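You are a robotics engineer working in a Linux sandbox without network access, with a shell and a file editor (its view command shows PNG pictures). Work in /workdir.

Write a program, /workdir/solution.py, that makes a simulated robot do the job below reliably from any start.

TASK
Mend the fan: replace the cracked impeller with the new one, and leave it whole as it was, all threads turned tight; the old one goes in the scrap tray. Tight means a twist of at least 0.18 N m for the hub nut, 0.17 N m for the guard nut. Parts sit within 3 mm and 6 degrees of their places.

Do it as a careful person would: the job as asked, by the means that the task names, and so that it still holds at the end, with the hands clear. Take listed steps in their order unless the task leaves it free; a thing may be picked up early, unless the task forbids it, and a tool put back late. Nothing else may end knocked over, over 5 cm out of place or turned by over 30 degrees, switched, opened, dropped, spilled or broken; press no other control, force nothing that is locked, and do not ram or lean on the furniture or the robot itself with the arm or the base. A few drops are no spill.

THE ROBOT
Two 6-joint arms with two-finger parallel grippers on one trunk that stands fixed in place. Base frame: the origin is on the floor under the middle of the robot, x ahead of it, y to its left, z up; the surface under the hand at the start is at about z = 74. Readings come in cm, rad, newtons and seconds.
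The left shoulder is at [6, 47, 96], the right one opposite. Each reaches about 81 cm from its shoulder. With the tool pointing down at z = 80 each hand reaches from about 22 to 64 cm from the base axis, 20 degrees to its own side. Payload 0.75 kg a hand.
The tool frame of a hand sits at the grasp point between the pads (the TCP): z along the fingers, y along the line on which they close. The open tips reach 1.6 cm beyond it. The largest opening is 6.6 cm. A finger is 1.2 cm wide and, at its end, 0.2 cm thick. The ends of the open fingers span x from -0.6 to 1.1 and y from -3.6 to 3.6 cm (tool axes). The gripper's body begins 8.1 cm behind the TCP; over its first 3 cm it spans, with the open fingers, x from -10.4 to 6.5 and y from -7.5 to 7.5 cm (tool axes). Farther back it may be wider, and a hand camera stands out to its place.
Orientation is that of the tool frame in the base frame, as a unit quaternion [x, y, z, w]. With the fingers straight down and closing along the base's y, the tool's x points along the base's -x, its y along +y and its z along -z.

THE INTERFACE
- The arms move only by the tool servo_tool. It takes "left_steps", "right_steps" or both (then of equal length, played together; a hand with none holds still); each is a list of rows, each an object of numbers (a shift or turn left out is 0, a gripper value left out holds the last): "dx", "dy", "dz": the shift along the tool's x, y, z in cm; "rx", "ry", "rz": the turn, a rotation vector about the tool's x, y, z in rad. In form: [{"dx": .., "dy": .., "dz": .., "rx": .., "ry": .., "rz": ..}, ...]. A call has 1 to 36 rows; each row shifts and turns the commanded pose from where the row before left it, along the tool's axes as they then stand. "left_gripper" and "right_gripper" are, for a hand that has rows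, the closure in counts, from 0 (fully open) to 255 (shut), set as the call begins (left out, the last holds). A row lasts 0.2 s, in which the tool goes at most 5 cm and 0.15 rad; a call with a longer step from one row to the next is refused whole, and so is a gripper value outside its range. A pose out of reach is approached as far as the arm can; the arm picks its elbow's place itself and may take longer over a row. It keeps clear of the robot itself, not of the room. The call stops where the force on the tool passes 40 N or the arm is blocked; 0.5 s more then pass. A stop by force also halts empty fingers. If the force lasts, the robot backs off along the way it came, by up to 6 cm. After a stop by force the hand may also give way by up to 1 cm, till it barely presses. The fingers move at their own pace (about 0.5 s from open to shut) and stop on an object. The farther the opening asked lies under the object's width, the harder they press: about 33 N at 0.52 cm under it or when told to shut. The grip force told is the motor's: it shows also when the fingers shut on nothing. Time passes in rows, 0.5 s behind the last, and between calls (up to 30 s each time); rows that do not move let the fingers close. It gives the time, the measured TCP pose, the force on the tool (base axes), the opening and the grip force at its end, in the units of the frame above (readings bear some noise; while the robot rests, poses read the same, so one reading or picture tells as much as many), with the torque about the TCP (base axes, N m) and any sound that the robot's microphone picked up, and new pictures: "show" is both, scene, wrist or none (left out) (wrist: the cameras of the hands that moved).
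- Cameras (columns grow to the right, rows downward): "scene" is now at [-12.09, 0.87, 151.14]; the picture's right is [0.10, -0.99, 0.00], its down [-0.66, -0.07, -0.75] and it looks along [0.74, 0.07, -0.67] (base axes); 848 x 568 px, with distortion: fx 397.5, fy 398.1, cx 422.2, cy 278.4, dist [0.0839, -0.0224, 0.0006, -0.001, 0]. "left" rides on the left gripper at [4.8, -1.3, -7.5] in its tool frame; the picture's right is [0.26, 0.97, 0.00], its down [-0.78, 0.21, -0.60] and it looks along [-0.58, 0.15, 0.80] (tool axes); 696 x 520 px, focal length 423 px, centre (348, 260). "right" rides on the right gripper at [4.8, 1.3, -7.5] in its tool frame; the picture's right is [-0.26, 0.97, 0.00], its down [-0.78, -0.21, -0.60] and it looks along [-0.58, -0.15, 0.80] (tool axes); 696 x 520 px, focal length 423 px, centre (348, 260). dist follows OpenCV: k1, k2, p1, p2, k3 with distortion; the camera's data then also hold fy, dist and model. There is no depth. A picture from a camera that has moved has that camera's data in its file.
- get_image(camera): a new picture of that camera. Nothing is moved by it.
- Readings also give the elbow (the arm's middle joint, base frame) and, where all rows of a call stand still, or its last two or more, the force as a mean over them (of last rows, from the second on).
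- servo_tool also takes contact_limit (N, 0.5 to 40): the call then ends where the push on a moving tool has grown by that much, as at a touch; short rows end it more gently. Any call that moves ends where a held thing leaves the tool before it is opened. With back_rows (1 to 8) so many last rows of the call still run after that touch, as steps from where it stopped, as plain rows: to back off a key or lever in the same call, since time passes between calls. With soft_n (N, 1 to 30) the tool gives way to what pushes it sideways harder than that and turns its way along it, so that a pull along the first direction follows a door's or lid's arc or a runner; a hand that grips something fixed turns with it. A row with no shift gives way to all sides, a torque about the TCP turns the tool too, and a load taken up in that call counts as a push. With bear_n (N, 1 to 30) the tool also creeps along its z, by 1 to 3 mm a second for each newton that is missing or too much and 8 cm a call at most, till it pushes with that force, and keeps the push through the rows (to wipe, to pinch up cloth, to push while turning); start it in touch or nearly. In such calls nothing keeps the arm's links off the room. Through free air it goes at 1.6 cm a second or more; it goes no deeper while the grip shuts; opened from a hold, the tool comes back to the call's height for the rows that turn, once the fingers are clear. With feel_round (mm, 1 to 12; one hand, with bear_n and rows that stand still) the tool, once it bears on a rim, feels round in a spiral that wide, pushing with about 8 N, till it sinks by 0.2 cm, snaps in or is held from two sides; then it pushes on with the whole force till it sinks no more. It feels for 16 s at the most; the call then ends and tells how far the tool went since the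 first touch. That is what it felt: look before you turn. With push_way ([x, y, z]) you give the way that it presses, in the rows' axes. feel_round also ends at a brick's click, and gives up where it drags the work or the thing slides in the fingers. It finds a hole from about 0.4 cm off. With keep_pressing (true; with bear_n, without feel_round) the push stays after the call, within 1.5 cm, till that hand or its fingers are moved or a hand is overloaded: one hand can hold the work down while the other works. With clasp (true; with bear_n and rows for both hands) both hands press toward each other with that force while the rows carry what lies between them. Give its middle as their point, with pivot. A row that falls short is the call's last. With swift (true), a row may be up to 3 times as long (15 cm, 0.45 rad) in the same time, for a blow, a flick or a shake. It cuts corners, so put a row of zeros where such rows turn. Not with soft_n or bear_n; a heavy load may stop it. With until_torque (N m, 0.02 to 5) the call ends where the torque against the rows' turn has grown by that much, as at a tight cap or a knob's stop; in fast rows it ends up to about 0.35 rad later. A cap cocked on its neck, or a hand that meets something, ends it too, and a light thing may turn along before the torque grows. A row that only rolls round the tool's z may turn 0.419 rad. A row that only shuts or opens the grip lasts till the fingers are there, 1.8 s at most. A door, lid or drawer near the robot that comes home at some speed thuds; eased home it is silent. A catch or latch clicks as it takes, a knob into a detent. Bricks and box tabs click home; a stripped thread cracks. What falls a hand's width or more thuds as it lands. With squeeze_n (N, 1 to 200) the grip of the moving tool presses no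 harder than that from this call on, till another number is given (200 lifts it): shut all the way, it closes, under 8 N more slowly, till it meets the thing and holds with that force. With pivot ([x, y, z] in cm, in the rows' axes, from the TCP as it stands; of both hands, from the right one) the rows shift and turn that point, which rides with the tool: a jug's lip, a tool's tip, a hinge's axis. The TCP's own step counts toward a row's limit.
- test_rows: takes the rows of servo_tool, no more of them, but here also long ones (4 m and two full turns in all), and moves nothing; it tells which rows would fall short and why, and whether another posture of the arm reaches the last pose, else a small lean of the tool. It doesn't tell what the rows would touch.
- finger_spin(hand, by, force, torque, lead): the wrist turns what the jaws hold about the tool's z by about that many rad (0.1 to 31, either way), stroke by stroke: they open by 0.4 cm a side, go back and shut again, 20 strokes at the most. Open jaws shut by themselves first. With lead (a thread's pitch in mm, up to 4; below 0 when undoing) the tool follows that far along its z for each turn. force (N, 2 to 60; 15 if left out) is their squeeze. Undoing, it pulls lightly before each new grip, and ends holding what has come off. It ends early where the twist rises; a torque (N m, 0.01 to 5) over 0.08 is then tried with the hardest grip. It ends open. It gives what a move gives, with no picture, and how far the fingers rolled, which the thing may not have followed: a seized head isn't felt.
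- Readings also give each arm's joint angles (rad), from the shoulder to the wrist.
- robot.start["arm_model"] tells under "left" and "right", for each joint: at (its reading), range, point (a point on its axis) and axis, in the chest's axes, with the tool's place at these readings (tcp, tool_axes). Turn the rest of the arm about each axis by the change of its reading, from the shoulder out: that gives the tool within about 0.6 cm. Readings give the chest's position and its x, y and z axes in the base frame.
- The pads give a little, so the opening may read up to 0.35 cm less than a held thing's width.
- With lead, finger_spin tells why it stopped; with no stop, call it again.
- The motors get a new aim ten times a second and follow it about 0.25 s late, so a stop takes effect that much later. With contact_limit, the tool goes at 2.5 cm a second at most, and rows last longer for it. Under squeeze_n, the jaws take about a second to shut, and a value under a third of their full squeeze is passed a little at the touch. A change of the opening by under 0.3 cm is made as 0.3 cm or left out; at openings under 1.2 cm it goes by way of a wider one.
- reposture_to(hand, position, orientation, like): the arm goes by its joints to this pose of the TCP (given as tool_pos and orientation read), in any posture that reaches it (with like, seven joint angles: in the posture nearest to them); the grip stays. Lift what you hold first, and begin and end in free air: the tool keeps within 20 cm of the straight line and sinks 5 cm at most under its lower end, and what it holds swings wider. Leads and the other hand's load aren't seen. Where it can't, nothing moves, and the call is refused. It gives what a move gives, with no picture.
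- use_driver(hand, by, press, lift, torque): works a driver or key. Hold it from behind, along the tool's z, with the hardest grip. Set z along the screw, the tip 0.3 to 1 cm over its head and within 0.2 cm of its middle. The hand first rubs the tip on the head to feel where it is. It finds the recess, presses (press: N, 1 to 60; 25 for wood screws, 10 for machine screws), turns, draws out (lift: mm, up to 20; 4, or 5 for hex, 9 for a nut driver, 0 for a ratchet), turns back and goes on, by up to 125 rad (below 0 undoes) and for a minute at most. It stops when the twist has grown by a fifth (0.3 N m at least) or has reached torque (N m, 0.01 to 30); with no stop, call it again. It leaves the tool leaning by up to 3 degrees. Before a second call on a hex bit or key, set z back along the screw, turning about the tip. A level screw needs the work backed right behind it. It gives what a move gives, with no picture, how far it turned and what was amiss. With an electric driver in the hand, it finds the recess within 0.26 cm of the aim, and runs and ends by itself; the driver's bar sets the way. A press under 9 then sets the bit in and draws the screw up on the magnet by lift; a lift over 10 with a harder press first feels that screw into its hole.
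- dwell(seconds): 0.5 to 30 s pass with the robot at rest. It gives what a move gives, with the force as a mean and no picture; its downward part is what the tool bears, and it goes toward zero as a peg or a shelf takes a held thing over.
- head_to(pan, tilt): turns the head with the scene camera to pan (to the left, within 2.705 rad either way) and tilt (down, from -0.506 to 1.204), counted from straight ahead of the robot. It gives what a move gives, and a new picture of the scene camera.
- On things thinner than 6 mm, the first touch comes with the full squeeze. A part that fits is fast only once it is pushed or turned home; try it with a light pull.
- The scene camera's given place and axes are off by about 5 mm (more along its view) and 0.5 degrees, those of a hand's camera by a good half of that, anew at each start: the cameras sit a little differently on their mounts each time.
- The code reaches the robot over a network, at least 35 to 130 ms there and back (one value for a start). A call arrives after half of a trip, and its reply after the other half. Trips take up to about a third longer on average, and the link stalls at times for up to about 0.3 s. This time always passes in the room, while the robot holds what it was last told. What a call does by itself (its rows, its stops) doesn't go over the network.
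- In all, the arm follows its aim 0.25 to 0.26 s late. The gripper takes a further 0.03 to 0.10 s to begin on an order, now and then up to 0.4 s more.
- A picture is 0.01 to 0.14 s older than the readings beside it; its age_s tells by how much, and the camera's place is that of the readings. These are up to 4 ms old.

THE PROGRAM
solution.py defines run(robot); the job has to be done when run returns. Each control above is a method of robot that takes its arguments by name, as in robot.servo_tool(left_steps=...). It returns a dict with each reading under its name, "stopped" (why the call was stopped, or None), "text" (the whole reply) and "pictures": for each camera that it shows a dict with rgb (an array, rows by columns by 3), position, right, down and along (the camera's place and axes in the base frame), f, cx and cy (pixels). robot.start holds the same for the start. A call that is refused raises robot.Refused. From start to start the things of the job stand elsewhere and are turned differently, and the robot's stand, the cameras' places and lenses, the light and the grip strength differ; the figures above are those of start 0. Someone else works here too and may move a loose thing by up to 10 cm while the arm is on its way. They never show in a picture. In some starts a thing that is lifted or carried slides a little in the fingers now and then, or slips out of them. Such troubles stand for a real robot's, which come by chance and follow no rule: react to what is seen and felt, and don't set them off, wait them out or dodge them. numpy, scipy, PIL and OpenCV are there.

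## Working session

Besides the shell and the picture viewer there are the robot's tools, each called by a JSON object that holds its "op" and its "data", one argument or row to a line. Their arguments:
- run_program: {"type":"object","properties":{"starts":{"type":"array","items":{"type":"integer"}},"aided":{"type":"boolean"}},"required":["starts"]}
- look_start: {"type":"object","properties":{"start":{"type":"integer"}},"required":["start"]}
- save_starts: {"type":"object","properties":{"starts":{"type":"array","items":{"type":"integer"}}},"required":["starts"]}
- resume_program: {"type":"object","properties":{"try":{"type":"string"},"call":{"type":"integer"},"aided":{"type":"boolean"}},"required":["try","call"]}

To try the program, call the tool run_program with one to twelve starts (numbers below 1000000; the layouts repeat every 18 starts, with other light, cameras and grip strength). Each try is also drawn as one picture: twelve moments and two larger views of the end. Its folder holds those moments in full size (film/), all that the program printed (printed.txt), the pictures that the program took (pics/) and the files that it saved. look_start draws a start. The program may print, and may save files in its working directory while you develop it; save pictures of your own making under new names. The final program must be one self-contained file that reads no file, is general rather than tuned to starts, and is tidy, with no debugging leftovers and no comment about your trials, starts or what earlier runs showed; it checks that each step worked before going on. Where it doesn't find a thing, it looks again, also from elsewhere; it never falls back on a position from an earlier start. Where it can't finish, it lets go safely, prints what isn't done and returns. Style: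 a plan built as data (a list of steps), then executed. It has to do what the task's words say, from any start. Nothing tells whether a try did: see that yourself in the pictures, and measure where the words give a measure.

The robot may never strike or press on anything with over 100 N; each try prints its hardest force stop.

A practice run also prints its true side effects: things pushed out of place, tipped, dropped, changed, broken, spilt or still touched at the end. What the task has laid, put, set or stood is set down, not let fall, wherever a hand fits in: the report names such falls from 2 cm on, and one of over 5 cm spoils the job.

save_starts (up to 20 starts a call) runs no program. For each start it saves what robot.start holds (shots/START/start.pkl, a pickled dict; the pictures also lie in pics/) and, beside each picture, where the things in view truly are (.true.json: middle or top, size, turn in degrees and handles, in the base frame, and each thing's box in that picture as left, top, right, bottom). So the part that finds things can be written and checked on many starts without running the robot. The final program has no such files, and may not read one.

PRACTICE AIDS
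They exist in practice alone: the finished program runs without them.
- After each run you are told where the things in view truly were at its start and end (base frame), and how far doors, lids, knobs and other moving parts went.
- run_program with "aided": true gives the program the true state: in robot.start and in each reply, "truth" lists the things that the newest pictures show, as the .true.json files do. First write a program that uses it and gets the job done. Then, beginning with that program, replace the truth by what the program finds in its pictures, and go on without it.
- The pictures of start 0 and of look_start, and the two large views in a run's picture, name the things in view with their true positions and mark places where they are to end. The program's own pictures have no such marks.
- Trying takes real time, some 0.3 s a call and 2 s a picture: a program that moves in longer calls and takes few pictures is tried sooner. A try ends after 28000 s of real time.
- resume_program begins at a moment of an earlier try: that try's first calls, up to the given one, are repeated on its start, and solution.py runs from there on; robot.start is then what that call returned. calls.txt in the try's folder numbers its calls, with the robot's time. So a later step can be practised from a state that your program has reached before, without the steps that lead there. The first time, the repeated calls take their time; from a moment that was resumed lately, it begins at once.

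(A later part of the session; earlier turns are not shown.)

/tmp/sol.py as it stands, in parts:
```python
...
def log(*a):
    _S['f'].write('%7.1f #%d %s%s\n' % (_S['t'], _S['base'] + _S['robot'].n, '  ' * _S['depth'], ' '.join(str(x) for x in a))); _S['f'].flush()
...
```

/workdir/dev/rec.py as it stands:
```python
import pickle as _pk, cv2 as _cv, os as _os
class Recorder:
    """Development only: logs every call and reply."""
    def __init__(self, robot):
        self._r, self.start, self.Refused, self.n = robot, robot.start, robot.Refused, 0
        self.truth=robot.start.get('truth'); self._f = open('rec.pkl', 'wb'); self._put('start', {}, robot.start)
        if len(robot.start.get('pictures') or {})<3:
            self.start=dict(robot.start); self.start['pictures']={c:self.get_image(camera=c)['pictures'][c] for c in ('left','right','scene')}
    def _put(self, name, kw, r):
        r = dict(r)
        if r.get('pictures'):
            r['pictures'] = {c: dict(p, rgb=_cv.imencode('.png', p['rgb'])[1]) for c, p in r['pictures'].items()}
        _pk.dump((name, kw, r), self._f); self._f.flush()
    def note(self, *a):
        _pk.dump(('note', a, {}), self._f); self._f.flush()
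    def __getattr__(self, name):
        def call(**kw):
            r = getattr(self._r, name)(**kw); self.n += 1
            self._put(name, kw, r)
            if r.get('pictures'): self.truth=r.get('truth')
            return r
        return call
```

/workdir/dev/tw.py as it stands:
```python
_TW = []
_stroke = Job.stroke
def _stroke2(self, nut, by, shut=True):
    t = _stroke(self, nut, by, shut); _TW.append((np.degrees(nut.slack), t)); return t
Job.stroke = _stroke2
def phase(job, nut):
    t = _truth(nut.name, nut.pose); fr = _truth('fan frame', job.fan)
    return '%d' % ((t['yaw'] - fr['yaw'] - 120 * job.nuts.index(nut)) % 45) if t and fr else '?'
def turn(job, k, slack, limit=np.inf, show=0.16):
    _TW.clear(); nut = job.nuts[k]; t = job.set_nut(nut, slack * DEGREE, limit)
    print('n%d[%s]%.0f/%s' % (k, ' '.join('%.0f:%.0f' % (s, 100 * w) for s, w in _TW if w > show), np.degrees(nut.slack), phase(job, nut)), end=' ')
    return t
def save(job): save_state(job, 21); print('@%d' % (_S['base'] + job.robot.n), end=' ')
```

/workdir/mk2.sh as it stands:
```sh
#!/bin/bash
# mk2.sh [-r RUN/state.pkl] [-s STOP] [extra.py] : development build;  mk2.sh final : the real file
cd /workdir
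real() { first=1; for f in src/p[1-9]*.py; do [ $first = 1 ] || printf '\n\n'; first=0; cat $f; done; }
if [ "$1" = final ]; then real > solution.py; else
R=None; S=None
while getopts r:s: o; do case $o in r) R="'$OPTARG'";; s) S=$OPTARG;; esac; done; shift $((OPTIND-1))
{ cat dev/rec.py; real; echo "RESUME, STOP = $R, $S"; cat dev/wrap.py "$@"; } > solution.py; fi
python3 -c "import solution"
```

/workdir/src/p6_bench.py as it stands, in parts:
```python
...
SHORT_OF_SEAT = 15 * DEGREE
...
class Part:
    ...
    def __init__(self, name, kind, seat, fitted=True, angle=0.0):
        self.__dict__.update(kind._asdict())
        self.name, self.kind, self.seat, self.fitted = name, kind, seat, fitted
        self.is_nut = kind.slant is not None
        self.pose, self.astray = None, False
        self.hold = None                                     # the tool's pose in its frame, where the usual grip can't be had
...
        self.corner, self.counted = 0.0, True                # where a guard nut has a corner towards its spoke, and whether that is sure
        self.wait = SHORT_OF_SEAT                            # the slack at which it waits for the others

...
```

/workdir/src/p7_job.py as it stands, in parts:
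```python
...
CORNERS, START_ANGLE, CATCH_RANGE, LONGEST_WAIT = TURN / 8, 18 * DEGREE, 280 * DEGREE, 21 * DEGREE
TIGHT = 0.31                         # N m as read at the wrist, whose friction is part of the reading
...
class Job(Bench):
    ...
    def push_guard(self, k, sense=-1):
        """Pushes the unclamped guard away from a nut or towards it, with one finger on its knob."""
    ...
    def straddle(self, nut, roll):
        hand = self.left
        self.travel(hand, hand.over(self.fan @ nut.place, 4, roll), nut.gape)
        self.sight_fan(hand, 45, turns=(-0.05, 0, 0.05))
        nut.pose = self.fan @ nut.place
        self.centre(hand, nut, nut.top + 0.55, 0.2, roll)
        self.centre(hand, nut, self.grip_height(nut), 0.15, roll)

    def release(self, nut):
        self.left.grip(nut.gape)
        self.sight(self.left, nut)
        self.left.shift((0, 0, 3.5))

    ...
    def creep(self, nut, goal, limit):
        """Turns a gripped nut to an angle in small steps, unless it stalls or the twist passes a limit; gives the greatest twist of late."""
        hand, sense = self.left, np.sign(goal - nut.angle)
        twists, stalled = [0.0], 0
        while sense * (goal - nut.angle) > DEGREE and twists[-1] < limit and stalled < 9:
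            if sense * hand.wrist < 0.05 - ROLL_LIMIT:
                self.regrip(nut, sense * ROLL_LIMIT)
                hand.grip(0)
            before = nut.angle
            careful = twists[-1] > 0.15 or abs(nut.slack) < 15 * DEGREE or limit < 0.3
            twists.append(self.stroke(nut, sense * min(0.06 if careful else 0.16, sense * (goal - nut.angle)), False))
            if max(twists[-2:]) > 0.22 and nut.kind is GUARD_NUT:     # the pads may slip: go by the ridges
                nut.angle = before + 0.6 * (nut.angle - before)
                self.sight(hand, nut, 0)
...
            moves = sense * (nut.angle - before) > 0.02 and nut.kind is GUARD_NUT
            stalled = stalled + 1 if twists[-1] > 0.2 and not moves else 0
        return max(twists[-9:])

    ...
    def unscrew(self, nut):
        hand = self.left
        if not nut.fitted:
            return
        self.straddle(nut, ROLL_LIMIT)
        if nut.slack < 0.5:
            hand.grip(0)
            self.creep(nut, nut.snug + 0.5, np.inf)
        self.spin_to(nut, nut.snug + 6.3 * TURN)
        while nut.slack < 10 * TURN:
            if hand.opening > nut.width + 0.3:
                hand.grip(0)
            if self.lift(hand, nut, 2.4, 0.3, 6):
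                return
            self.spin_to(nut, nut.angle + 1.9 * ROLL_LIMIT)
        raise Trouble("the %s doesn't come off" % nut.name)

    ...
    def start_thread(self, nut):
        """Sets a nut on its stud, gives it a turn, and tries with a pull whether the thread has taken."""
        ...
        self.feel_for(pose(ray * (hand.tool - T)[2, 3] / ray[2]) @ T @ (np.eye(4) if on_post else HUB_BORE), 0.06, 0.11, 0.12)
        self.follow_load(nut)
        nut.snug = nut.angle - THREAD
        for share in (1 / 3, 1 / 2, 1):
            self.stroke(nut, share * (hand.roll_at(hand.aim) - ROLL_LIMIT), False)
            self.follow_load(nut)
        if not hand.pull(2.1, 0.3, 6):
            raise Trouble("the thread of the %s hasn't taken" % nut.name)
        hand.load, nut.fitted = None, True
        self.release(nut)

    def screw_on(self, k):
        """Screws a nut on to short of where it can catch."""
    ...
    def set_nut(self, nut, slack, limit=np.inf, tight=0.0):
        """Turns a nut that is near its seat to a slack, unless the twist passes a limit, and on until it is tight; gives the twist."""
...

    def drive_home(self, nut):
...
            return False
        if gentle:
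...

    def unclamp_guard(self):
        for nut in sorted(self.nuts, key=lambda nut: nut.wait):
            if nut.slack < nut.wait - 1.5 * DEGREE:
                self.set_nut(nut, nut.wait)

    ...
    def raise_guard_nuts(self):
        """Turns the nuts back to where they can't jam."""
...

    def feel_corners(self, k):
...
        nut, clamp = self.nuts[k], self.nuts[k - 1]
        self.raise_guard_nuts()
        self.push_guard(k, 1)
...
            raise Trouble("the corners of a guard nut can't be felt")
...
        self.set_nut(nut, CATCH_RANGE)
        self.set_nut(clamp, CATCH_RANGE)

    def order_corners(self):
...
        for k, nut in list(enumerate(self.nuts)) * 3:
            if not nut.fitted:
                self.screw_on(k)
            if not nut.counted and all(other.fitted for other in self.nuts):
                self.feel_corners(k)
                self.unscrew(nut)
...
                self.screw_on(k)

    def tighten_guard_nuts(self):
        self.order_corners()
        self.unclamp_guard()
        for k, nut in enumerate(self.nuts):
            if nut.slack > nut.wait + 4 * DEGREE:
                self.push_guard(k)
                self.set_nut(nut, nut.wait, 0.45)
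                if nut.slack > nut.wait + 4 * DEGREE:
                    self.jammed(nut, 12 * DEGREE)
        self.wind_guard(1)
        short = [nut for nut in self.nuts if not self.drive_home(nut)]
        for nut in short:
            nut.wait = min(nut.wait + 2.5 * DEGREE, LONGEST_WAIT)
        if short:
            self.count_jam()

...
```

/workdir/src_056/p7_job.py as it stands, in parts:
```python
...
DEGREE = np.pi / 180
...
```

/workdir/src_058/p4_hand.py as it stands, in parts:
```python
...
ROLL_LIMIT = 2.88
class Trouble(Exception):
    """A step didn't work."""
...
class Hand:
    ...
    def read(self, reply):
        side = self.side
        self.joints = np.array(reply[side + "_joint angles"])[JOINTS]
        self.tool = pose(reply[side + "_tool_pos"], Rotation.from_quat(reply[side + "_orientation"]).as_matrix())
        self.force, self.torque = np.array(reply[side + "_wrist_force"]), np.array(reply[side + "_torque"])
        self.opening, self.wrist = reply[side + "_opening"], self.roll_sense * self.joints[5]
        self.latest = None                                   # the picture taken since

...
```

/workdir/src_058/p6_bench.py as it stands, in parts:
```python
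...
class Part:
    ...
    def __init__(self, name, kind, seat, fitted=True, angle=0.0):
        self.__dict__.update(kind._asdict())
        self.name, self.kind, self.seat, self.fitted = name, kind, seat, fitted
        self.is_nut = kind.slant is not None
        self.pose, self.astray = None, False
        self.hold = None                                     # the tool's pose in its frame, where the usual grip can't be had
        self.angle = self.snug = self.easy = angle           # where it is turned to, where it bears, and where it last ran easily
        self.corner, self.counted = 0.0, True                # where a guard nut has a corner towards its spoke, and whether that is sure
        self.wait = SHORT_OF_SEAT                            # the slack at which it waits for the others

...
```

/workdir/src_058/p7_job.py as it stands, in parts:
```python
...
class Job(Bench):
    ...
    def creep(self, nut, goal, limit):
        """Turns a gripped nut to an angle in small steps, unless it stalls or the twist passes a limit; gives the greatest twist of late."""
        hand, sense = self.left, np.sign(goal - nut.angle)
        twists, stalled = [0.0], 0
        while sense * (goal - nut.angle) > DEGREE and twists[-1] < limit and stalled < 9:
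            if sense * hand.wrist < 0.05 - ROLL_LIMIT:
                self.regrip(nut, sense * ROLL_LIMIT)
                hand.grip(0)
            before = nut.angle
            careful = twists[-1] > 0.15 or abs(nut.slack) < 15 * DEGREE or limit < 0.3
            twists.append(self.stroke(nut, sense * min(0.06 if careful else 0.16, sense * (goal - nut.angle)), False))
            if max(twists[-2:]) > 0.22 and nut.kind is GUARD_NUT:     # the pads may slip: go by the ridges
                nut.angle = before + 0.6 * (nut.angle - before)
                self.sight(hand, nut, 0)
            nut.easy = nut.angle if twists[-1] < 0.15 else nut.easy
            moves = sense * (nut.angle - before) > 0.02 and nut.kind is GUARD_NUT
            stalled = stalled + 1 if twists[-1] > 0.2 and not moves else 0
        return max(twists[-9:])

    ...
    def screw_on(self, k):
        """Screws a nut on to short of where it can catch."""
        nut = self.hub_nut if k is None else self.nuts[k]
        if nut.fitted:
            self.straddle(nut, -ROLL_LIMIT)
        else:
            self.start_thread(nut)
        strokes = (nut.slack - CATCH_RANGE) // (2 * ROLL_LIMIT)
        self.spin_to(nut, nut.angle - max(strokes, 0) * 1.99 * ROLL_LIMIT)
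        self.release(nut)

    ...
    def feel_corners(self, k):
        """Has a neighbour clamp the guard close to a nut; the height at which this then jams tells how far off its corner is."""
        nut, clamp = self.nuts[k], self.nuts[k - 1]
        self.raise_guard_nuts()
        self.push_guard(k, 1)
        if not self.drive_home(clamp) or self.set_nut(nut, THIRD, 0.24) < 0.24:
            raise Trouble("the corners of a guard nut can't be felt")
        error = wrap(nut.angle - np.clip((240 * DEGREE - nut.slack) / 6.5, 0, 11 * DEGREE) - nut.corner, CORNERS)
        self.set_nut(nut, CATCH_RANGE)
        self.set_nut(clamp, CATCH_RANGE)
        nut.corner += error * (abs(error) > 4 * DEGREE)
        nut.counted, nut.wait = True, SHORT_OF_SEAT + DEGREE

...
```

```bash
cd /workdir && cp -r src src_058 && python3 - <<'E'
import re
p='src/p7_job.py'; s=open(p).read()
def rep(a,b):
    global s
    assert s.count(a)==1, a
    s=s.replace(a,b)
rep("""            nut.easy = nut.angle if twists[-1] < 0.15 else nut.easy
""","""            nut.twists.append((nut.angle, twists[-1]))
""")
rep("""        hand.load, nut.fitted = None, True

""","""        hand.load, nut.fitted = None, True
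        self.release(nut)

""")
rep("""        if nut.fitted:
            self.straddle(nut, -ROLL_LIMIT)
        else:
            self.start_thread(nut)
""","""        if not nut.fitted:
            self.start_thread(nut)
        self.straddle(nut, -ROLL_LIMIT)
""")
a=s.index("    def drive_home"); b=s.index("    def unclamp_guard")
s=s[:a]+'''    def drive_home(self, nut):
        """Tells whether a guard nut got tight: on its seat the twist rises gently, on a corner all at once."""
        nut.twists = []
        firm = self.set_nut(nut, -14 * DEGREE, 0.45, TIGHT) > TIGHT - 0.05
        gentle = np.mean([twist for angle, twist in nut.twists if 4.5 * DEGREE < angle - nut.angle < 16 * DEGREE] or 0) > 0.12
        if nut.slack > -9.5 * DEGREE:
            return False
        if gentle:
            nut.snug = min(nut.snug, nut.angle + 18 * DEGREE)
        nut.counted = nut.counted and gentle
        return firm and gentle

'''+s[b:]
a=s.index("    def feel_corners"); b=s.index("    def tighten_guard_nuts")
s=s[:a]+'''    def feel_corners(self, k):
        """Has a neighbour clamp the guard close to a nut, which then jams just short of a corner."""
        nut, clamp = self.nuts[k], self.nuts[k - 1]
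        self.raise_guard_nuts()
        self.push_guard(k, 1)
        self.set_nut(clamp, -8 * DEGREE, 0.3, 0.2)
        if self.set_nut(nut, 2 * CORNERS, 0.24) < 0.24:
            raise Trouble("the corners of a guard nut can't be felt")
        nut.corner, nut.wait = nut.angle - 5 * DEGREE, SHORT_OF_SEAT + DEGREE
        self.set_nut(nut, CATCH_RANGE)
        self.set_nut(clamp, CATCH_RANGE)

    def order_corners(self):
        """Feels for the corners of any nut that has lost count of them, and starts it anew on its thread."""
        for k, nut in list(enumerate(self.nuts)) * 3:
            if not nut.fitted:
                self.screw_on(k)
            if not nut.counted and all(other.fitted for other in self.nuts):
                self.feel_corners(k)
                self.unscrew(nut)
                nut.counted = True
                self.screw_on(k)

'''+s[b:]
open(p,'w').write(s)
p='src/p6_bench.py'; s=open(p).read()
rep("""        self.angle = self.snug = self.easy = angle           # where it is turned to, where it bears, and where it last ran easily
""","""        self.angle = self.snug = angle                       # where it is turned to, and where it bears
        self.twists = []                                     # the twists that it has met, each with its angle
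""")
open(p,'w').write(s)
E
grep -n "easy" src/*.py dev/wrap.py dev/mock.py; sed -n 1,80p dev/mock.py
```

```text
src/p6_bench.py:393:        """A clear place on the table within the left arm's easy reach; the guard's is kept free from the first."""
"""runs the plan on a kinematic dummy with vision stubbed: finds Python errors and reach problems"""
import sys,time; sys.path.insert(0,'/workdir/dev')
from replay import *
from scipy.spatial.transform import Rotation as Ro
def go(start,verbose=False,hook=None):
    G=module();pose,inverse,Fit=G['pose'],G['inverse'],G['Fit']
    st=pickle.load(open('/workdir/shots/%d/start.pkl'%start,'rb'))
    class Mock:
        class Refused(Exception): pass
        n=0;truth=None;start=st;t=0.0
        def __init__(s):
            s.state=dict(st);s.h={k:G['Hand'](s,k) for k in('left','right')};s.gape={};s.worst=0
        def note(s,*a):pass
        def servo_tool(s,**kw):
            s.n+=1;side='left' if 'left_steps' in kw else 'right';h=s.h[side];T=h.tool
            for r in kw[side+'_steps']:
                v=np.array([r[k] for k in('dx','dy','dz','rx','ry','rz')]);assert np.linalg.norm(v[:3])<=5 and (np.linalg.norm(v[3:])<=0.15 or (np.linalg.norm(v[3:5])<1e-6 and abs(v[5])<=.419)),v
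                T=T@pose(v[:3],v[3:]);s.t+=.2
                try:q=h.solve(T)
                except Exception: G['log']('UNREACHABLE',T[:3,3]);print('unreachable',T[:3,3]);q=h.joints
                if abs(q[4])<0.2 or np.abs(q-h.joints).max()>0.8: print('  jump/singular',side,T[:3,3].round(),q.round(2));G['log']('JUMP')
                h.joints=q
            h.tool=T;S=s.state;s.t+=.6
            S[side+'_joint angles']=list(np.insert(h.joints,2,0));S[side+'_tool_pos']=T[:3,3];S[side+'_orientation']=Ro.from_matrix(T[:3,:3]).as_quat()
            S[side+'_wrist_force']=[0,0,0];S[side+'_torque']=[0,0,0]
            if side+'_gripper' in kw:
                w=6.6*(1-kw[side+'_gripper']/255)
                if w>0:s.gape[side]=w
                else:
                    f=sys._getframe(1)
                    while not any(k in f.f_locals for k in('nut','part')) and f.f_code.co_name not in('grip_knob','rock_guard'):f=f.f_back
                    p=f.f_locals.get('nut') or f.f_locals.get('part');w=p.width if p else 3.78
                S[side+'_opening']=w
            return dict(S,stopped=None,time_s=s.t,text='')
        def get_image(s,camera): s.n+=1;return st
        def head_to(s,**k): s.n+=1;return st
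    S=G['_S'];S['robot']=robot=Mock();S['f']=sys.stdout if verbose else open('/tmp/mock%d.log'%start,'w')
    S['job']=job=G['Job'](robot);H=G['Hand'];J=G['Job']
    real=G['refine'];scene=G['undistorted'](st['pictures']['scene']);fan=G['spot_fan'](scene);tr=G['spot_tray'](scene)
    G['refine']=lambda s,T,*a,**k:Fit(T,.9,200);G['locate']=lambda v,s,T,*a,**k:Fit(T,.9,200);G['knurl']=lambda *a:0.0
    G['spot_fan']=lambda v:fan if job.fan is None else job.fan;G['spot_tray']=lambda v:tr
    H.calibrate=lambda s:None
    class Ch(G['Chart']):
        def __init__(s,v,h=0.0):
            super().__init__(v,h)
            if v.camera[2,3]<140:s.wood=s.seen
    G['Chart']=Ch
    def lower(s,depth,step,force,down=-G['UP']):
        name=sys._getframe(1).f_code.co_name;z=(s.tool@s.held)[2,3]
        goal={'set_down':job.fan[2,3],'scrap_impeller':job.tray[2,3]+.4,'push_home':(job.fan@s.load.seat)[2,3],'feel_for':z-depth}.get(name,z-.45)
        s.shift((0,0,goal-z));return True
    def pull(s,height,step,force,up=G['UP']):
        if sys._getframe(1).f_code.co_name=='start_thread':return True
        s.shift(height*up);return False
    H.lower,H.pull=lower,pull;stroke=J.stroke
    def stroke2(s,nut,by,shut=True):
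        stroke(s,nut,by,shut);return 0.055+(by<0)*max(0,8-np.degrees(nut.slack))*.011
    J.stroke=stroke2
    for h in (job.left,job.right):pass
    t=time.process_time();plan=G['PLAN']
    if hook: hook(G,job)
    for i,(text,step,*a) in enumerate(plan):
        G['log']('==== STEP',i,text)
        try:getattr(job,step.__name__)(*a)
        except Exception as e:
            import traceback;print(start,'step',i,repr(e));print(traceback.format_exc()[-500:]);break
    print('start',start,'t %.0f calls %d cpu %.0f'%(robot.t,robot.n,time.process_time()-t),'tall %.0f'%(job.tall.sum()/16),[tuple(p.pose[:2,3].round()) for p in job.parts[5:6]])
    return G,job
if __name__=='__main__':
    for s in sys.argv[1:]: go(int(s))
```

```bash
cd /workdir && python3 - <<'E'
p='src/p7_job.py'; s=open(p).read()
s=s.replace("        self.set_nut(clamp, -8 * DEGREE, 0.3, 0.2)\n","        self.drive_home(clamp)\n")
open(p,'w').write(s)
import re, glob
for f in sorted(glob.glob('runs/05[34]_start*/log.txt')):
    ys=[float(m[1]) for m in re.finditer(r'sight_fan .* true \[.*\] y(\S+) t', open(f).read())]
    d=[(y-ys[0]+180)%360-180 for y in ys]
    print(f[5:16], 'end %.0f range %.0f %.0f' % (d[-1], min(d), max(d)), end=' | ')
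E
./mk2.sh && python3 dev/mock.py 0 3 2>&1 | tail -5
```

```text
053_start20 end -2 range -4 0 | 053_start21 end -1 range -2 3 | 053_start22 end 1 range 0 5 | 053_start23 end 3 range 0 7 | 053_start24 end 4 range 0 4 | 053_start25 end 3 range -1 4 | 053_start26 end 3 range 0 9 | 053_start27 end 4 range 0 4 | 053_start29 end -1 range -3 1 | 053_start30 end 5 range 0 5 | 053_start31 end -4 range -4 2 | 053_start32 end 2 range 0 5 | 054_start20 end -6 range -7 0 | 054_start23 end 1 range 0 3 | 054_start26 end 3 range 0 7 | 054_start27 end -3 range -3 3 | 054_start28 end -8 range -8 0 | 054_start29 end -5 range -6 0 | 054_start31 end -4 range -4 1 | 054_start32 end -1 range -2 3 | 054_start33 end 6 range 0 6 | 054_start34 end 0 range -1 2 | 054_start35 end 1 range -1 3 | 054_start36 end 0 range 0 3 | start 0 t 1290 calls 957 cpu 17 tall 2718 [(np.float64(44.0), np.float64(-22.0))]
start 3 t 1282 calls 952 cpu 17 tall 3038 [(np.float64(39.0), np.float64(-18.0))]
```

```bash
cd /workdir && cat > dev/xe.py <<'E'
_drive = Job.drive_home
def _drive2(self, nut):
    r = _drive(self, nut); print('n%d %.0f/%s%s' % (self.nuts.index(nut), np.degrees(nut.slack), phase(self, nut), '' if r else ' NO'), end=' '); return r
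Job.drive_home = _drive2
E
sed -n '/^def run(robot)/,$p' dev/wrap.py; ./mk2.sh dev/tw.py dev/xe.py
```

```text
def run(robot):
    _S['robot'] = robot = Recorder(robot); _S['f'] = open('log.txt', 'w'); t0 = time.process_time()
    _S['job'] = job = Job(robot); first = 0
    if RESUME:
        first, _S['base'], st = pickle.load(open(_resume_file(), 'rb'))
        _S['base'] -= 0
        for o, d in zip(_owners(job), st): o.__dict__.update({k: _unpack(v, job) for k, v in d.items()})
    def hook(index, step):
        def hooked(job, *a):
            save_state(job, index); log('==== STEP', index, PLAN[index][0])
            if index == STOP: raise SystemExit
            return getattr(job, step.__name__)(*a)
        return hooked
    plan = [(text, hook(i, step), *a) for i, (text, step, *a) in enumerate(PLAN)][first:]
    try:
        if 'experiment' in globals(): experiment(job, plan)
        else: job.carry_out(plan)
    except SystemExit: pass
    except Exception: log(traceback.format_exc()); print(traceback.format_exc()[-700:])
    print('t %.0f calls %d cpu %.0f' % (_S['t'], _S['base'] + robot.n, time.process_time() - t0))
```

{"op": "run_program", "data": {
  "starts": [37,53,44,54,39,40,42,43,48,49,50,52],
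  "aided": true
}}

```text
start 37: the program ran to its end; ended at 1908 s after 1338 calls; force stops 0; side effects: none; picture: runs/059_start37/film.png
truly, at the start (base frame, cm): fan frame middle [41.7, 22.0, 79.7], turned -71.0 degrees; new impeller middle [52.4, 58.6, 76.0], turned 141.0 degrees; fan guard middle [42.7, 22.3, 86.3], turned -71.0 degrees; hub nut middle [41.7, 22.0, 85.0], turned -71.0 degrees; guard nut middle [51.1, 25.1, 85.7], turned -71.0 degrees; guard nut middle [34.3, 28.5, 85.7], turned -71.0 degrees; guard nut middle [39.7, 12.3, 85.7], turned -71.0 degrees; cracked impeller middle [41.7, 22.0, 81.8], turned -71.0 degrees; fan scrap top [37.0, -15.7, 74.4], turned -89.0 degrees; scrap tray middle [37.0, -15.7, 75.7], turned -89.0 degrees
truly, at the end (base frame, cm): fan frame middle [42.0, 22.1, 79.7], turned -80.0 degrees; new impeller middle [42.0, 22.1, 81.8], turned -164.0 degrees; fan guard middle [43.1, 22.3, 86.3], turned -80.0 degrees; hub nut middle [42.0, 22.1, 85.0], turned 15.0 degrees; guard nut middle [51.8, 23.8, 85.7], turned -28.0 degrees; guard nut middle [35.6, 29.7, 85.7], turned 3.0 degrees; guard nut middle [38.6, 12.8, 85.7], turned -13.0 degrees; cracked impeller middle [36.9, -15.9, 76.4], turned -89.0 degrees; fan scrap top [37.0, -15.7, 74.4], turned -89.0 degrees; scrap tray middle [37.0, -15.7, 75.7], turned -89.0 degrees
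trouble: the guard nut doesn't find its place
n0 -14/6 n1 -14/7 n2 -15/5 done: the fan is mended
t 1908 calls 1338 cpu 89

start 53: the program ran to its end; ended at 2234 s after 1495 calls; force stops 0; side effects: none; picture: runs/059_start53/film.png
truly, at the start (base frame, cm): fan frame middle [46.9, 13.2, 79.7], turned -120.0 degrees; new impeller middle [48.2, 46.0, 76.0], turned 138.0 degrees; fan guard middle [47.9, 12.7, 86.3], turned -120.0 degrees; hub nut middle [46.9, 13.2, 85.0], turned -120.0 degrees; guard nut middle [55.5, 8.3, 85.7], turned -120.0 degrees; guard nut middle [46.9, 23.1, 85.7], turned -120.0 degrees; guard nut middle [38.4, 8.2, 85.7], turned -120.0 degrees; cracked impeller middle [46.9, 13.2, 81.8], turned -120.0 degrees; fan scrap top [42.2, -16.0, 74.4], turned -110.0 degrees; scrap tray middle [42.2, -16.0, 75.7], turned -110.0 degrees
truly, at the end (base frame, cm): fan frame middle [47.7, 13.3, 79.7], turned -124.0 degrees; new impeller middle [47.7, 13.3, 81.8], turned 112.0 degrees; fan guard middle [48.6, 12.7, 86.3], turned -124.0 degrees; hub nut middle [47.7, 13.3, 85.0], turned -20.0 degrees; guard nut middle [55.9, 7.8, 85.7], turned -72.0 degrees; guard nut middle [48.4, 23.2, 85.7], turned -40.0 degrees; guard nut middle [38.8, 9.0, 85.7], turned -12.0 degrees; cracked impeller middle [42.8, -16.1, 76.4], turned -111.0 degrees; fan scrap top [42.2, -16.0, 74.4], turned -110.0 degrees; scrap tray middle [42.2, -16.0, 75.7], turned -110.0 degrees
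trouble: the fan doesn't show where it should be
trouble: the guard nut doesn't find its place
trouble: the thread of the guard nut hasn't taken
trouble: the thread of the guard nut hasn't taken
n0 -14/5 n1 -11/7 n2 -15/6 done: the fan is mended
t 2234 calls 1495 cpu 102

start 44: the program ran to its end; ended at 902 s after 676 calls; force stops 0; side effects: none; picture: runs/059_start44/film.png
truly, at the start (base frame, cm): fan frame middle [43.3, 16.9, 79.7], turned -136.0 degrees; new impeller middle [48.2, 54.4, 76.0], turned 114.0 degrees; fan guard middle [44.0, 16.1, 86.3], turned -136.0 degrees; hub nut middle [43.3, 16.9, 85.0], turned -136.0 degrees; guard nut middle [50.2, 9.8, 85.7], turned -136.0 degrees; guard nut middle [46.0, 26.4, 85.7], turned -136.0 degrees; guard nut middle [33.7, 14.4, 85.7], turned -136.0 degrees; cracked impeller middle [43.3, 16.9, 81.8], turned -136.0 degrees; fan scrap top [37.3, -16.5, 74.4], turned -103.0 degrees; scrap tray middle [37.3, -16.5, 75.7], turned -103.0 degrees; leaflet middle [71.2, 18.3, 87.3], turned -91.0 degrees
truly, at the end (base frame, cm): fan frame middle [32.8, 11.2, 79.7], turned -137.0 degrees; new impeller middle [48.2, 54.4, 76.0], turned 114.0 degrees; fan guard middle [48.6, 30.8, 76.1], turned -102.0 degrees; hub nut middle [41.3, 69.8, 75.1], turned 53.0 degrees; guard nut middle [37.6, 45.9, 75.1], turned 17.0 degrees; guard nut middle [36.1, 63.4, 75.1], turned 38.0 degrees; guard nut middle [31.3, 69.9, 75.1], turned 77.0 degrees; cracked impeller middle [36.5, -17.1, 76.4], turned -123.0 degrees; fan scrap top [37.3, -16.5, 74.4], turned -103.0 degrees; scrap tray middle [37.3, -16.5, 75.7], turned -103.0 degrees
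trouble: the cracked impeller doesn't get down into the tray
trouble: the cracked impeller doesn't get down into the tray
trouble: the cracked impeller doesn't get down into the tray
trouble: the cracked impeller doesn't get down into the tray
trouble: the cracked impeller doesn't get down into the tray
trouble: the cracked impeller doesn't get down into the tray
not done: put the cracked impeller in the scrap tray; fit the new impeller; screw on the hub nut; tighten the hub nut; fit the guard; screw on guard nut 1; screw on guard nut 2; screw on guard nut 3; tighten the guard nuts; put the fan back in its place; take the hands clear
t 902 calls 676 cpu 56

start 54: the program ran to its end; ended at 1973 s after 1387 calls; force stops 0; side effects: none; picture: runs/059_start54/film.png
truly, at the start (base frame, cm): fan frame middle [46.2, 12.3, 79.7], turned -112.0 degrees; new impeller middle [46.9, 45.8, 76.0], turned 107.0 degrees; fan guard middle [47.2, 11.9, 86.3], turned -112.0 degrees; hub nut middle [46.2, 12.3, 85.0], turned -112.0 degrees; guard nut middle [55.3, 8.5, 85.7], turned -112.0 degrees; guard nut middle [44.8, 22.1, 85.7], turned -112.0 degrees; guard nut middle [38.4, 6.2, 85.7], turned -112.0 degrees; cracked impeller middle [46.2, 12.3, 81.8], turned -112.0 degrees; fan scrap top [43.3, -22.5, 74.4], turned -118.0 degrees; scrap tray middle [43.3, -22.5, 75.7], turned -118.0 degrees
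truly, at the end (base frame, cm): fan frame middle [46.2, 12.0, 79.7], turned -115.0 degrees; new impeller middle [46.2, 12.0, 81.8], turned 169.0 degrees; fan guard middle [47.2, 11.6, 86.3], turned -115.0 degrees; hub nut middle [46.2, 12.0, 85.0], turned -15.0 degrees; guard nut middle [55.2, 7.8, 85.7], turned -63.0 degrees; guard nut middle [45.5, 21.9, 85.7], turned -32.0 degrees; guard nut middle [38.1, 6.4, 85.7], turned -45.0 degrees; cracked impeller middle [43.8, -22.6, 76.4], turned -58.0 degrees; fan scrap top [43.3, -22.5, 74.4], turned -118.0 degrees; scrap tray middle [43.3, -22.5, 75.7], turned -118.0 degrees
n0 -14/7 n1 -14/7 n2 -12/9 done: the fan is mended
t 1972 calls 1387 cpu 93

start 39: the program ran to its end; ended at 728 s after 487 calls; force stops 4, the hardest at 44 N; side effects: none; picture: runs/059_start39/film.png
truly, at the start (base frame, cm): fan frame middle [40.3, 10.6, 79.7], turned -91.0 degrees; new impeller middle [42.1, 39.6, 76.0], turned -129.0 degrees; fan guard middle [41.4, 10.6, 86.3], turned -91.0 degrees; hub nut middle [40.3, 10.6, 85.0], turned -91.0 degrees; guard nut middle [50.2, 10.5, 85.7], turned -91.0 degrees; guard nut middle [35.5, 19.3, 85.7], turned -91.0 degrees; guard nut middle [35.2, 2.1, 85.7], turned -91.0 degrees; cracked impeller middle [40.3, 10.6, 81.8], turned -91.0 degrees; fan scrap top [38.5, -18.6, 74.4], turned -73.0 degrees; scrap tray middle [38.5, -18.6, 75.7], turned -73.0 degrees; leaflet middle [68.0, 14.0, 87.3], turned -94.0 degrees
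truly, at the end (base frame, cm): fan frame middle [32.8, 8.4, 79.7], turned -90.0 degrees; new impeller middle [42.1, 39.6, 76.0], turned -129.0 degrees; fan guard middle [33.8, 8.4, 86.3], turned -90.0 degrees; guard nut middle [52.4, 38.5, 75.2], turned 170.0 degrees; guard nut middle [27.9, 17.0, 85.9], turned -163.0 degrees; guard nut middle [27.8, -0.2, 85.9], turned -163.0 degrees; cracked impeller middle [32.8, 8.4, 81.8], turned -90.0 degrees; fan scrap top [38.5, -18.6, 74.4], turned -73.0 degrees; scrap tray middle [38.5, -18.6, 75.7], turned -73.0 degrees
trouble: the guard nut slipped out of the fingers
trouble: the guard nut slipped out of the fingers
trouble: the left arm was stopped: stopped in row 5 (left hand): the force on the tool passed its limit at 41 N (the readings are from after the stop); the commanded pose is now the measured one
trouble: the left arm was stopped: stopped in row 3 (left hand): the force on the tool passed its limit at 44 N (the readings are from after the stop); the commanded pose is now the measured one
trouble: the left arm was stopped: stopped in row 5 (left hand): the force on the tool passed its limit at 40 N (the readings are from after the stop); the commanded pose is now the measured one
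trouble: the left arm was stopped: stopped in row 3 (left hand): the force on the tool passed its limit at 40 N (the readings are from after the stop); the commanded pose is now the measured one
not done: take off guard nut 1; take off guard nut 2; take off guard nut 3; take off the guard; take off the hub nut; put the cracked impeller in the scrap tray; fit the new impeller; screw on the hub nut; tighten the hub nut; fit the guard; screw on guard nut 1; screw on guard nut 2; screw on guard nut 3; tighten the guard nuts; put the fan back in its place; take the hands clear
t 728 calls 487 cpu 44

start 40: the program ran to its end; ended at 1909 s after 1332 calls; force stops 0; side effects: none; picture: runs/059_start40/film.png
truly, at the start (base frame, cm): fan frame middle [42.0, 5.8, 79.7], turned -72.0 degrees; new impeller middle [41.7, 37.0, 76.0], turned -171.0 degrees; fan guard middle [43.0, 6.1, 86.3], turned -72.0 degrees; hub nut middle [42.0, 5.8, 85.0], turned -72.0 degrees; guard nut middle [51.4, 8.9, 85.7], turned -72.0 degrees; guard nut middle [34.6, 12.4, 85.7], turned -72.0 degrees; guard nut middle [40.0, -3.9, 85.7], turned -72.0 degrees; cracked impeller middle [42.0, 5.8, 81.8], turned -72.0 degrees; fan scrap top [37.2, -24.1, 74.4], turned -91.0 degrees; scrap tray middle [37.2, -24.1, 75.7], turned -91.0 degrees
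truly, at the end (base frame, cm): fan frame middle [42.2, 5.8, 79.7], turned -69.0 degrees; new impeller middle [42.2, 5.7, 81.8], turned 168.0 degrees; fan guard middle [43.2, 6.2, 86.3], turned -69.0 degrees; guard nut middle [51.4, 9.3, 85.7], turned 27.0 degrees; guard nut middle [34.5, 12.1, 85.7], turned 15.0 degrees; guard nut middle [40.6, -4.0, 85.7], turned -3.0 degrees; cracked impeller middle [37.1, -24.4, 76.4], turned -62.0 degrees; fan scrap top [37.2, -24.1, 74.4], turned -91.0 degrees; scrap tray middle [37.2, -24.1, 75.7], turned -91.0 degrees
n0 -14/5 n1 -12/7 n2 -16/5 done: the fan is mended
t 1909 calls 1332 cpu 95

start 42: the program ran to its end; ended at 1912 s after 1288 calls; force stops 0; side effects: none; picture: runs/059_start42/film.png
truly, at the start (base frame, cm): fan frame middle [46.7, 9.0, 79.7], turned -123.0 degrees; new impeller middle [41.2, 35.9, 76.0], turned -107.0 degrees; fan guard middle [47.6, 8.4, 86.3], turned -123.0 degrees; hub nut middle [46.7, 9.0, 85.0], turned -123.0 degrees; guard nut middle [55.0, 3.6, 85.7], turned -123.0 degrees; guard nut middle [47.2, 18.9, 85.7], turned -123.0 degrees; guard nut middle [37.9, 4.5, 85.7], turned -123.0 degrees; cracked impeller middle [46.7, 9.0, 81.8], turned -123.0 degrees; fan scrap top [44.4, -24.6, 74.4], turned -83.0 degrees; scrap tray middle [44.4, -24.6, 75.7], turned -83.0 degrees; whey cup middle [44.8, 96.5, 75.5], turned -90.0 degrees
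truly, at the end (base frame, cm): fan frame middle [46.0, 8.6, 79.7], turned -127.0 degrees; new impeller middle [46.0, 8.6, 81.8], turned -109.0 degrees; fan guard middle [46.9, 7.9, 86.3], turned -127.0 degrees; hub nut middle [46.0, 8.6, 85.0], turned -28.0 degrees; guard nut middle [54.0, 2.6, 85.7], turned -73.0 degrees; guard nut middle [47.2, 18.4, 85.7], turned -43.0 degrees; guard nut middle [36.9, 4.7, 85.7], turned -58.0 degrees; cracked impeller middle [44.3, -23.8, 76.4], turned -132.0 degrees; fan scrap top [44.4, -24.6, 74.4], turned -83.0 degrees; scrap tray middle [44.4, -24.6, 75.7], turned -83.0 degrees
n0 -14/8 n1 -13/8 n2 -13/7 done: the fan is mended
t 1912 calls 1288 cpu 88

start 43: the program ran to its end; ended at 2529 s after 1727 calls; force stops 0; side effects: none; picture: runs/059_start43/film.png
truly, at the start (base frame, cm): fan frame middle [41.9, 10.3, 79.7], turned -114.0 degrees; new impeller middle [50.1, 44.4, 76.0], turned -118.0 degrees; fan guard middle [42.9, 9.8, 86.3], turned -114.0 degrees; hub nut middle [41.9, 10.3, 85.0], turned -114.0 degrees; guard nut middle [51.0, 6.3, 85.7], turned -114.0 degrees; guard nut middle [40.8, 20.1, 85.7], turned -114.0 degrees; guard nut middle [33.9, 4.4, 85.7], turned -114.0 degrees; cracked impeller middle [41.9, 10.3, 81.8], turned -114.0 degrees; fan scrap top [39.0, -17.6, 74.4], turned -77.0 degrees; scrap tray middle [39.0, -17.6, 75.7], turned -77.0 degrees
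truly, at the end (base frame, cm): fan frame middle [42.0, 10.7, 79.7], turned -106.0 degrees; new impeller middle [42.0, 10.7, 81.8], turned -119.0 degrees; fan guard middle [43.1, 10.4, 86.3], turned -106.0 degrees; guard nut middle [51.6, 8.0, 85.7], turned -8.0 degrees; guard nut middle [39.7, 20.3, 85.7], turned -24.0 degrees; guard nut middle [34.9, 3.8, 85.7], turned -127.0 degrees; cracked impeller middle [38.9, -17.1, 76.4], turned -109.0 degrees; fan scrap top [39.0, -17.6, 74.4], turned -77.0 degrees; scrap tray middle [39.0, -17.6, 75.7], turned -77.0 degrees
trouble: the cracked impeller in the fingers doesn't show where it should be
trouble: the guard doesn't show where it should be
trouble: the guard nut slipped out of the fingers
n1 -14/7 n0 -14/7 n1 -15/6 n2 -12/6 done: the fan is mended
t 2529 calls 1727 cpu 122

start 48: the program ran to its end; ended at 4847 s after 3447 calls; force stops 0; side effects: none; picture: runs/059_start48/film.png
truly, at the start (base frame, cm): fan frame middle [37.2, 10.9, 79.7], turned -111.0 degrees; new impeller middle [34.3, 43.9, 76.0], turned -84.0 degrees; fan guard middle [38.2, 10.6, 86.3], turned -111.0 degrees; hub nut middle [37.2, 10.9, 85.0], turned -111.0 degrees; guard nut middle [46.4, 7.4, 85.7], turned -111.0 degrees; guard nut middle [35.6, 20.7, 85.7], turned -111.0 degrees; guard nut middle [29.5, 4.7, 85.7], turned -111.0 degrees; cracked impeller middle [37.2, 10.9, 81.8], turned -111.0 degrees; fan scrap top [43.5, -17.1, 74.4], turned -87.0 degrees; scrap tray middle [43.5, -17.1, 75.7], turned -87.0 degrees; leaflet middle [65.5, 24.4, 87.3], turned -84.0 degrees
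truly, at the end (base frame, cm): fan frame middle [29.4, 15.4, 79.7], turned -123.0 degrees; new impeller middle [29.4, 15.3, 81.8], turned 144.0 degrees; fan guard middle [30.3, 14.8, 86.3], turned -124.0 degrees; guard nut middle [37.7, 9.9, 85.7], turned -22.0 degrees; guard nut middle [30.0, 25.3, 85.7], turned 3.0 degrees; guard nut middle [20.5, 10.9, 85.7], turned -11.0 degrees; cracked impeller middle [43.4, -16.8, 76.4], turned -116.0 degrees; fan scrap top [43.5, -17.1, 74.4], turned -87.0 degrees; scrap tray middle [43.5, -17.1, 75.7], turned -87.0 degrees
trouble: the new impeller doesn't go home
trouble: the new impeller doesn't go home
trouble: the new impeller doesn't go home
n0 -4/16 NO n1 -15/6 n2 -8/11 NO trouble: a guard nut jammed
n0 -9/12 NO n1 -13/8 n2 -11/9 trouble: a guard nut jammed
n0 -6/14 NO n1 -13/8 n2 -9/11 NO trouble: a guard nut jammed
n2 -14/4 n0 -14/6 n1 -15/5 n0 -13/7 n1 -14/6 n2 -7/8 NO trouble: a guard nut jammed
n0 -13/8 n1 -14/7 n2 -8/7 NO trouble: a guard nut jammed
n0 -10/10 n1 -14/6 n2 -7/7 NO trouble: a guard nut jammed
not done: tighten the guard nuts; put the fan back in its place; take the hands clear
t 4847 calls 3447 cpu 218

start 49: the program ran to its end; ended at 1907 s after 1321 calls; force stops 0; side effects: none; picture: runs/059_start49/film.png
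truly, at the start (base frame, cm): fan frame middle [43.5, 16.4, 79.7], turned -126.0 degrees; new impeller middle [52.3, 42.8, 76.0], turned -81.0 degrees; fan guard middle [44.3, 15.8, 86.3], turned -126.0 degrees; hub nut middle [43.5, 16.4, 85.0], turned -126.0 degrees; guard nut middle [51.5, 10.5, 85.7], turned -126.0 degrees; guard nut middle [44.5, 26.2, 85.7], turned -126.0 degrees; guard nut middle [34.4, 12.4, 85.7], turned -126.0 degrees; cracked impeller middle [43.5, 16.4, 81.8], turned -126.0 degrees; fan scrap top [46.4, -18.1, 74.4], turned -81.0 degrees; scrap tray middle [46.4, -18.1, 75.7], turned -81.0 degrees
truly, at the end (base frame, cm): fan frame middle [43.9, 17.6, 79.7], turned -119.0 degrees; new impeller middle [43.9, 17.6, 81.8], turned 0.0 degrees; fan guard middle [44.8, 17.0, 86.3], turned -119.0 degrees; guard nut middle [52.5, 12.7, 85.7], turned -21.0 degrees; guard nut middle [43.8, 27.5, 85.7], turned -36.0 degrees; guard nut middle [35.4, 12.5, 85.7], turned -51.0 degrees; cracked impeller middle [45.8, -17.7, 76.4], turned -141.0 degrees; fan scrap top [46.4, -18.1, 74.4], turned -81.0 degrees; scrap tray middle [46.4, -18.1, 75.7], turned -81.0 degrees
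trouble: the guard nut doesn't show where it should be
trouble: the guard nut doesn't show where it should be
n0 -14/7 n1 -14/6 n2 -13/7 done: the fan is mended
t 1907 calls 1321 cpu 92

start 50: the program ran to its end; ended at 1277 s after 731 calls; force stops 0; side effects: fan hub nut on the floor; picture: runs/059_start50/film.png
truly, at the start (base frame, cm): fan frame middle [41.7, 9.5, 79.7], turned -87.0 degrees; new impeller middle [39.5, 38.5, 76.0], turned -8.0 degrees; fan guard middle [42.7, 9.5, 86.3], turned -87.0 degrees; hub nut middle [41.7, 9.5, 85.0], turned -87.0 degrees; guard nut middle [51.6, 10.0, 85.7], turned -87.0 degrees; guard nut middle [36.3, 17.8, 85.7], turned -87.0 degrees; guard nut middle [37.2, 0.6, 85.7], turned -87.0 degrees; cracked impeller middle [41.7, 9.5, 81.8], turned -87.0 degrees; fan scrap top [41.8, -25.2, 74.4], turned -64.0 degrees; scrap tray middle [41.8, -25.2, 75.7], turned -64.0 degrees
truly, at the end (base frame, cm): fan frame middle [33.8, 8.6, 79.7], turned -91.0 degrees; new impeller middle [39.5, 38.5, 76.0], turned -8.0 degrees; fan guard middle [58.4, 52.0, 76.1], turned -28.0 degrees; guard nut middle [52.0, 23.5, 75.1], turned 32.0 degrees; guard nut middle [53.9, 31.6, 75.1], turned 51.0 degrees; guard nut middle [38.9, 52.9, 75.1], turned 90.0 degrees; cracked impeller middle [33.8, 8.6, 81.8], turned -91.0 degrees; fan scrap top [41.8, -25.2, 74.4], turned -64.0 degrees; scrap tray middle [41.8, -25.2, 75.7], turned -64.0 degrees
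trouble: the guard slipped out of the fingers
trouble: the hub nut slipped out of the fingers
trouble: the hub nut is nowhere to be seen
trouble: the hub nut is nowhere to be seen
trouble: the hub nut is nowhere to be seen
trouble: the hub nut is nowhere to be seen
trouble: the hub nut is nowhere to be seen
not done: take off the hub nut; put the cracked impeller in the scrap tray; fit the new impeller; screw on the hub nut; tighten the hub nut; fit the guard; screw on guard nut 1; screw on guard nut 2; screw on guard nut 3; tighten the guard nuts; put the fan back in its place; take the hands clear
t 1277 calls 731 cpu 70

start 52: the program ran to its end; ended at 2385 s after 1672 calls; force stops 0; side effects: none; picture: runs/059_start52/film.png
truly, at the start (base frame, cm): fan frame middle [38.4, 7.4, 79.7], turned -61.0 degrees; new impeller middle [51.4, 34.4, 76.0], turned 90.0 degrees; fan guard middle [39.4, 7.9, 86.3], turned -61.0 degrees; hub nut middle [38.4, 7.4, 85.0], turned -61.0 degrees; guard nut middle [47.1, 12.2, 85.7], turned -61.0 degrees; guard nut middle [30.0, 12.5, 85.7], turned -61.0 degrees; guard nut middle [38.2, -2.5, 85.7], turned -61.0 degrees; cracked impeller middle [38.4, 7.4, 81.8], turned -61.0 degrees; fan scrap top [45.6, -26.2, 74.4], turned -86.0 degrees; scrap tray middle [45.6, -26.2, 75.7], turned -86.0 degrees; leaflet middle [70.2, -6.0, 87.3], turned -89.0 degrees
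truly, at the end (base frame, cm): fan frame middle [38.0, 7.6, 79.7], turned -68.0 degrees; new impeller middle [38.0, 7.6, 81.8], turned 156.0 degrees; fan guard middle [39.0, 8.0, 86.3], turned -68.0 degrees; hub nut middle [38.0, 7.6, 85.0], turned 49.0 degrees; guard nut middle [47.2, 11.3, 85.7], turned -16.0 degrees; guard nut middle [30.2, 13.6, 85.7], turned 15.0 degrees; guard nut middle [36.6, -2.2, 85.7], turned 132.0 degrees; cracked impeller middle [45.4, -25.3, 76.4], turned -75.0 degrees; fan scrap top [45.6, -26.2, 74.4], turned -86.0 degrees; scrap tray middle [45.6, -26.2, 75.7], turned -86.0 degrees
n0 -9/6 NO n1 -15/7 n2 -15/6 trouble: a guard nut jammed
n0 -9/5 NO n1 -14/7 n2 -15/6 trouble: a guard nut jammed
n0 -11/5 n1 -14/7 n2 -16/4 done: the fan is mended
t 2385 calls 1672 cpu 113
```

```bash
cd /workdir; cat dev/lg.sh; grep -n "STEP 13" runs/059_start44/log.txt | head -2; awk '/STEP 13/{c++} c==1||c==2' runs/059_start44/log.txt | grep -v "settle\|handy" | cut -c1-200 | tail -32
```

```text
#!/bin/bash
# lg.sh RUN FROM TO [regex] : log lines of steps FROM..TO-1
awk -v a=$2 -v b=$3 '/==== STEP/{c=($5>=a && $5<b)} c' /workdir/runs/$1/log.txt | grep -E "${4:-.}" | awk '{$1=$1};1' | cut -c1-${W:-175}
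467:  704.5 #519 ==== STEP 13 put the cracked impeller in the scrap tray
505:  779.8 #566 ==== STEP 13 put the cracked impeller in the scrap tray
  733.9 #530         sight  R cracked impeller  = sup 0.85 n195 [32.64 11.69 80.47]@-29 true [32.8, 11.2, 81.8] y-137.0 t0 off [-2.28  0.03  6.29]
  733.9 #530       centre  R cracked impeller 2.90 0.12 None 0.45 
  740.0 #533         sight  R cracked impeller  = sup 0.85 n175 [32.67 11.61 80.39]@-29 true [32.8, 11.2, 81.8] y-137.0 t0 off [-1.62  0.09  4.46]
  746.0 #536         sight  R cracked impeller  = sup 0.87 n168 [32.7  11.59 80.41]@-29 true [32.8, 11.2, 81.8] y-137.0 t0 off [-1.15  0.07  4.21]
  749.2 #538         sight  R cracked impeller  = sup 0.83 n170 [32.7  11.58 80.4 ]@-29 true [32.8, 11.2, 81.8] y-137.0 t0 off [-1.38  0.04  4.28]
  750.8 #539       lift  R cracked impeller 7.20 0.80 15 
  761.2 #548         pull R 7.20 0.80 15 [ 0.01 -0.04  1.  ]  = False p [32.5  10.45 90.83] F [-1.1 -0.4 -2.4] w 4.18
  761.2 #549         sight_load  R  = sup 0.90 n153 held [-1.33  0.03  4.31]@113 tilt 2.2 w 4.18
  761.2 #549       = True
  761.2 #549   take  R cracked impeller 
  765.9 #550   travel R [ 36.96 -18.28  84.39]@99 93.66 None  = p [ 37.18 -17.95  85.59] F [1.1 0.3 0.1] w 4.18
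  765.9 #551   sight_load  R  = sup 0.92 n153 held [-1.33  0.04  4.31]@113 tilt 3.4 w 4.18
  769.5 #553   poise R [ 36.96 -18.28  81.99]@99 0.30  = miss [-0.05 -0.08 -0.  ] lag [-0.28 -0.23 -0.64]
  777.0 #563   lower R 7.50 0.30 6  = True p [ 36.86 -18.12  79.14] F [-1.5 -1.7  6.9] w 4.18
  777.0 #564   sight_load  R  = sup 0.92 n153 held [-1.33  0.03  4.3 ]@113 tilt 2.3 w 4.18
  777.0 #564   !! scrap_impeller Trouble("the cracked impeller doesn't get down into the tray") 
  777.0 #564 back_off  False 
  779.8 #566 ==== STEP 13 put the cracked impeller in the scrap tray
  779.8 #566 scrap_impeller  
  779.8 #566   find_tray  
  779.8 #566     seek  . scrap tray 
  783.1 #567       travel R [ 29.92 -38.61 100.46]@85 93.66 None  = p [ 29.59 -38.63  99.77] F [ 1.6 -0.5  0.9] w 4.18
  783.1 #568     = (.,[ 38.25 -16.5   74.  ]@76)
  783.1 #568   = [ 36.93 -17.52  72.55]@164[37.3, -16.5, 75.7]
  783.1 #568   take  R cracked impeller 
  788.4 #569   travel R [ 36.96 -18.28  84.39]@99 93.66 None  = p [ 36.82 -18.33  84.45] F [ 0.3 -0.3  0.5] w 4.18
  788.4 #570   sight_load  R  = sup 0.91 n153 held [-1.33  0.04  4.3 ]@113 tilt 1.7 w 4.18
  790.3 #571   poise R [ 36.96 -18.28  81.98]@99 0.30  = miss [ 0.04 -0.08 -0.1 ] lag [-0.26 -0.27 -0.68]
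  798.5 #582   lower R 7.50 0.30 6  = True p [ 36.95 -18.05  79.12] F [-1.9 -2.7  9.3] w 4.18
  798.5 #583   sight_load  R  = sup 0.93 n153 held [-1.35  0.03  4.29]@113 tilt 2.0 w 4.18
  798.5 #583   !! scrap_impeller Trouble("the cracked impeller doesn't get down into the tray") 
  798.5 #583 back_off  False 
```

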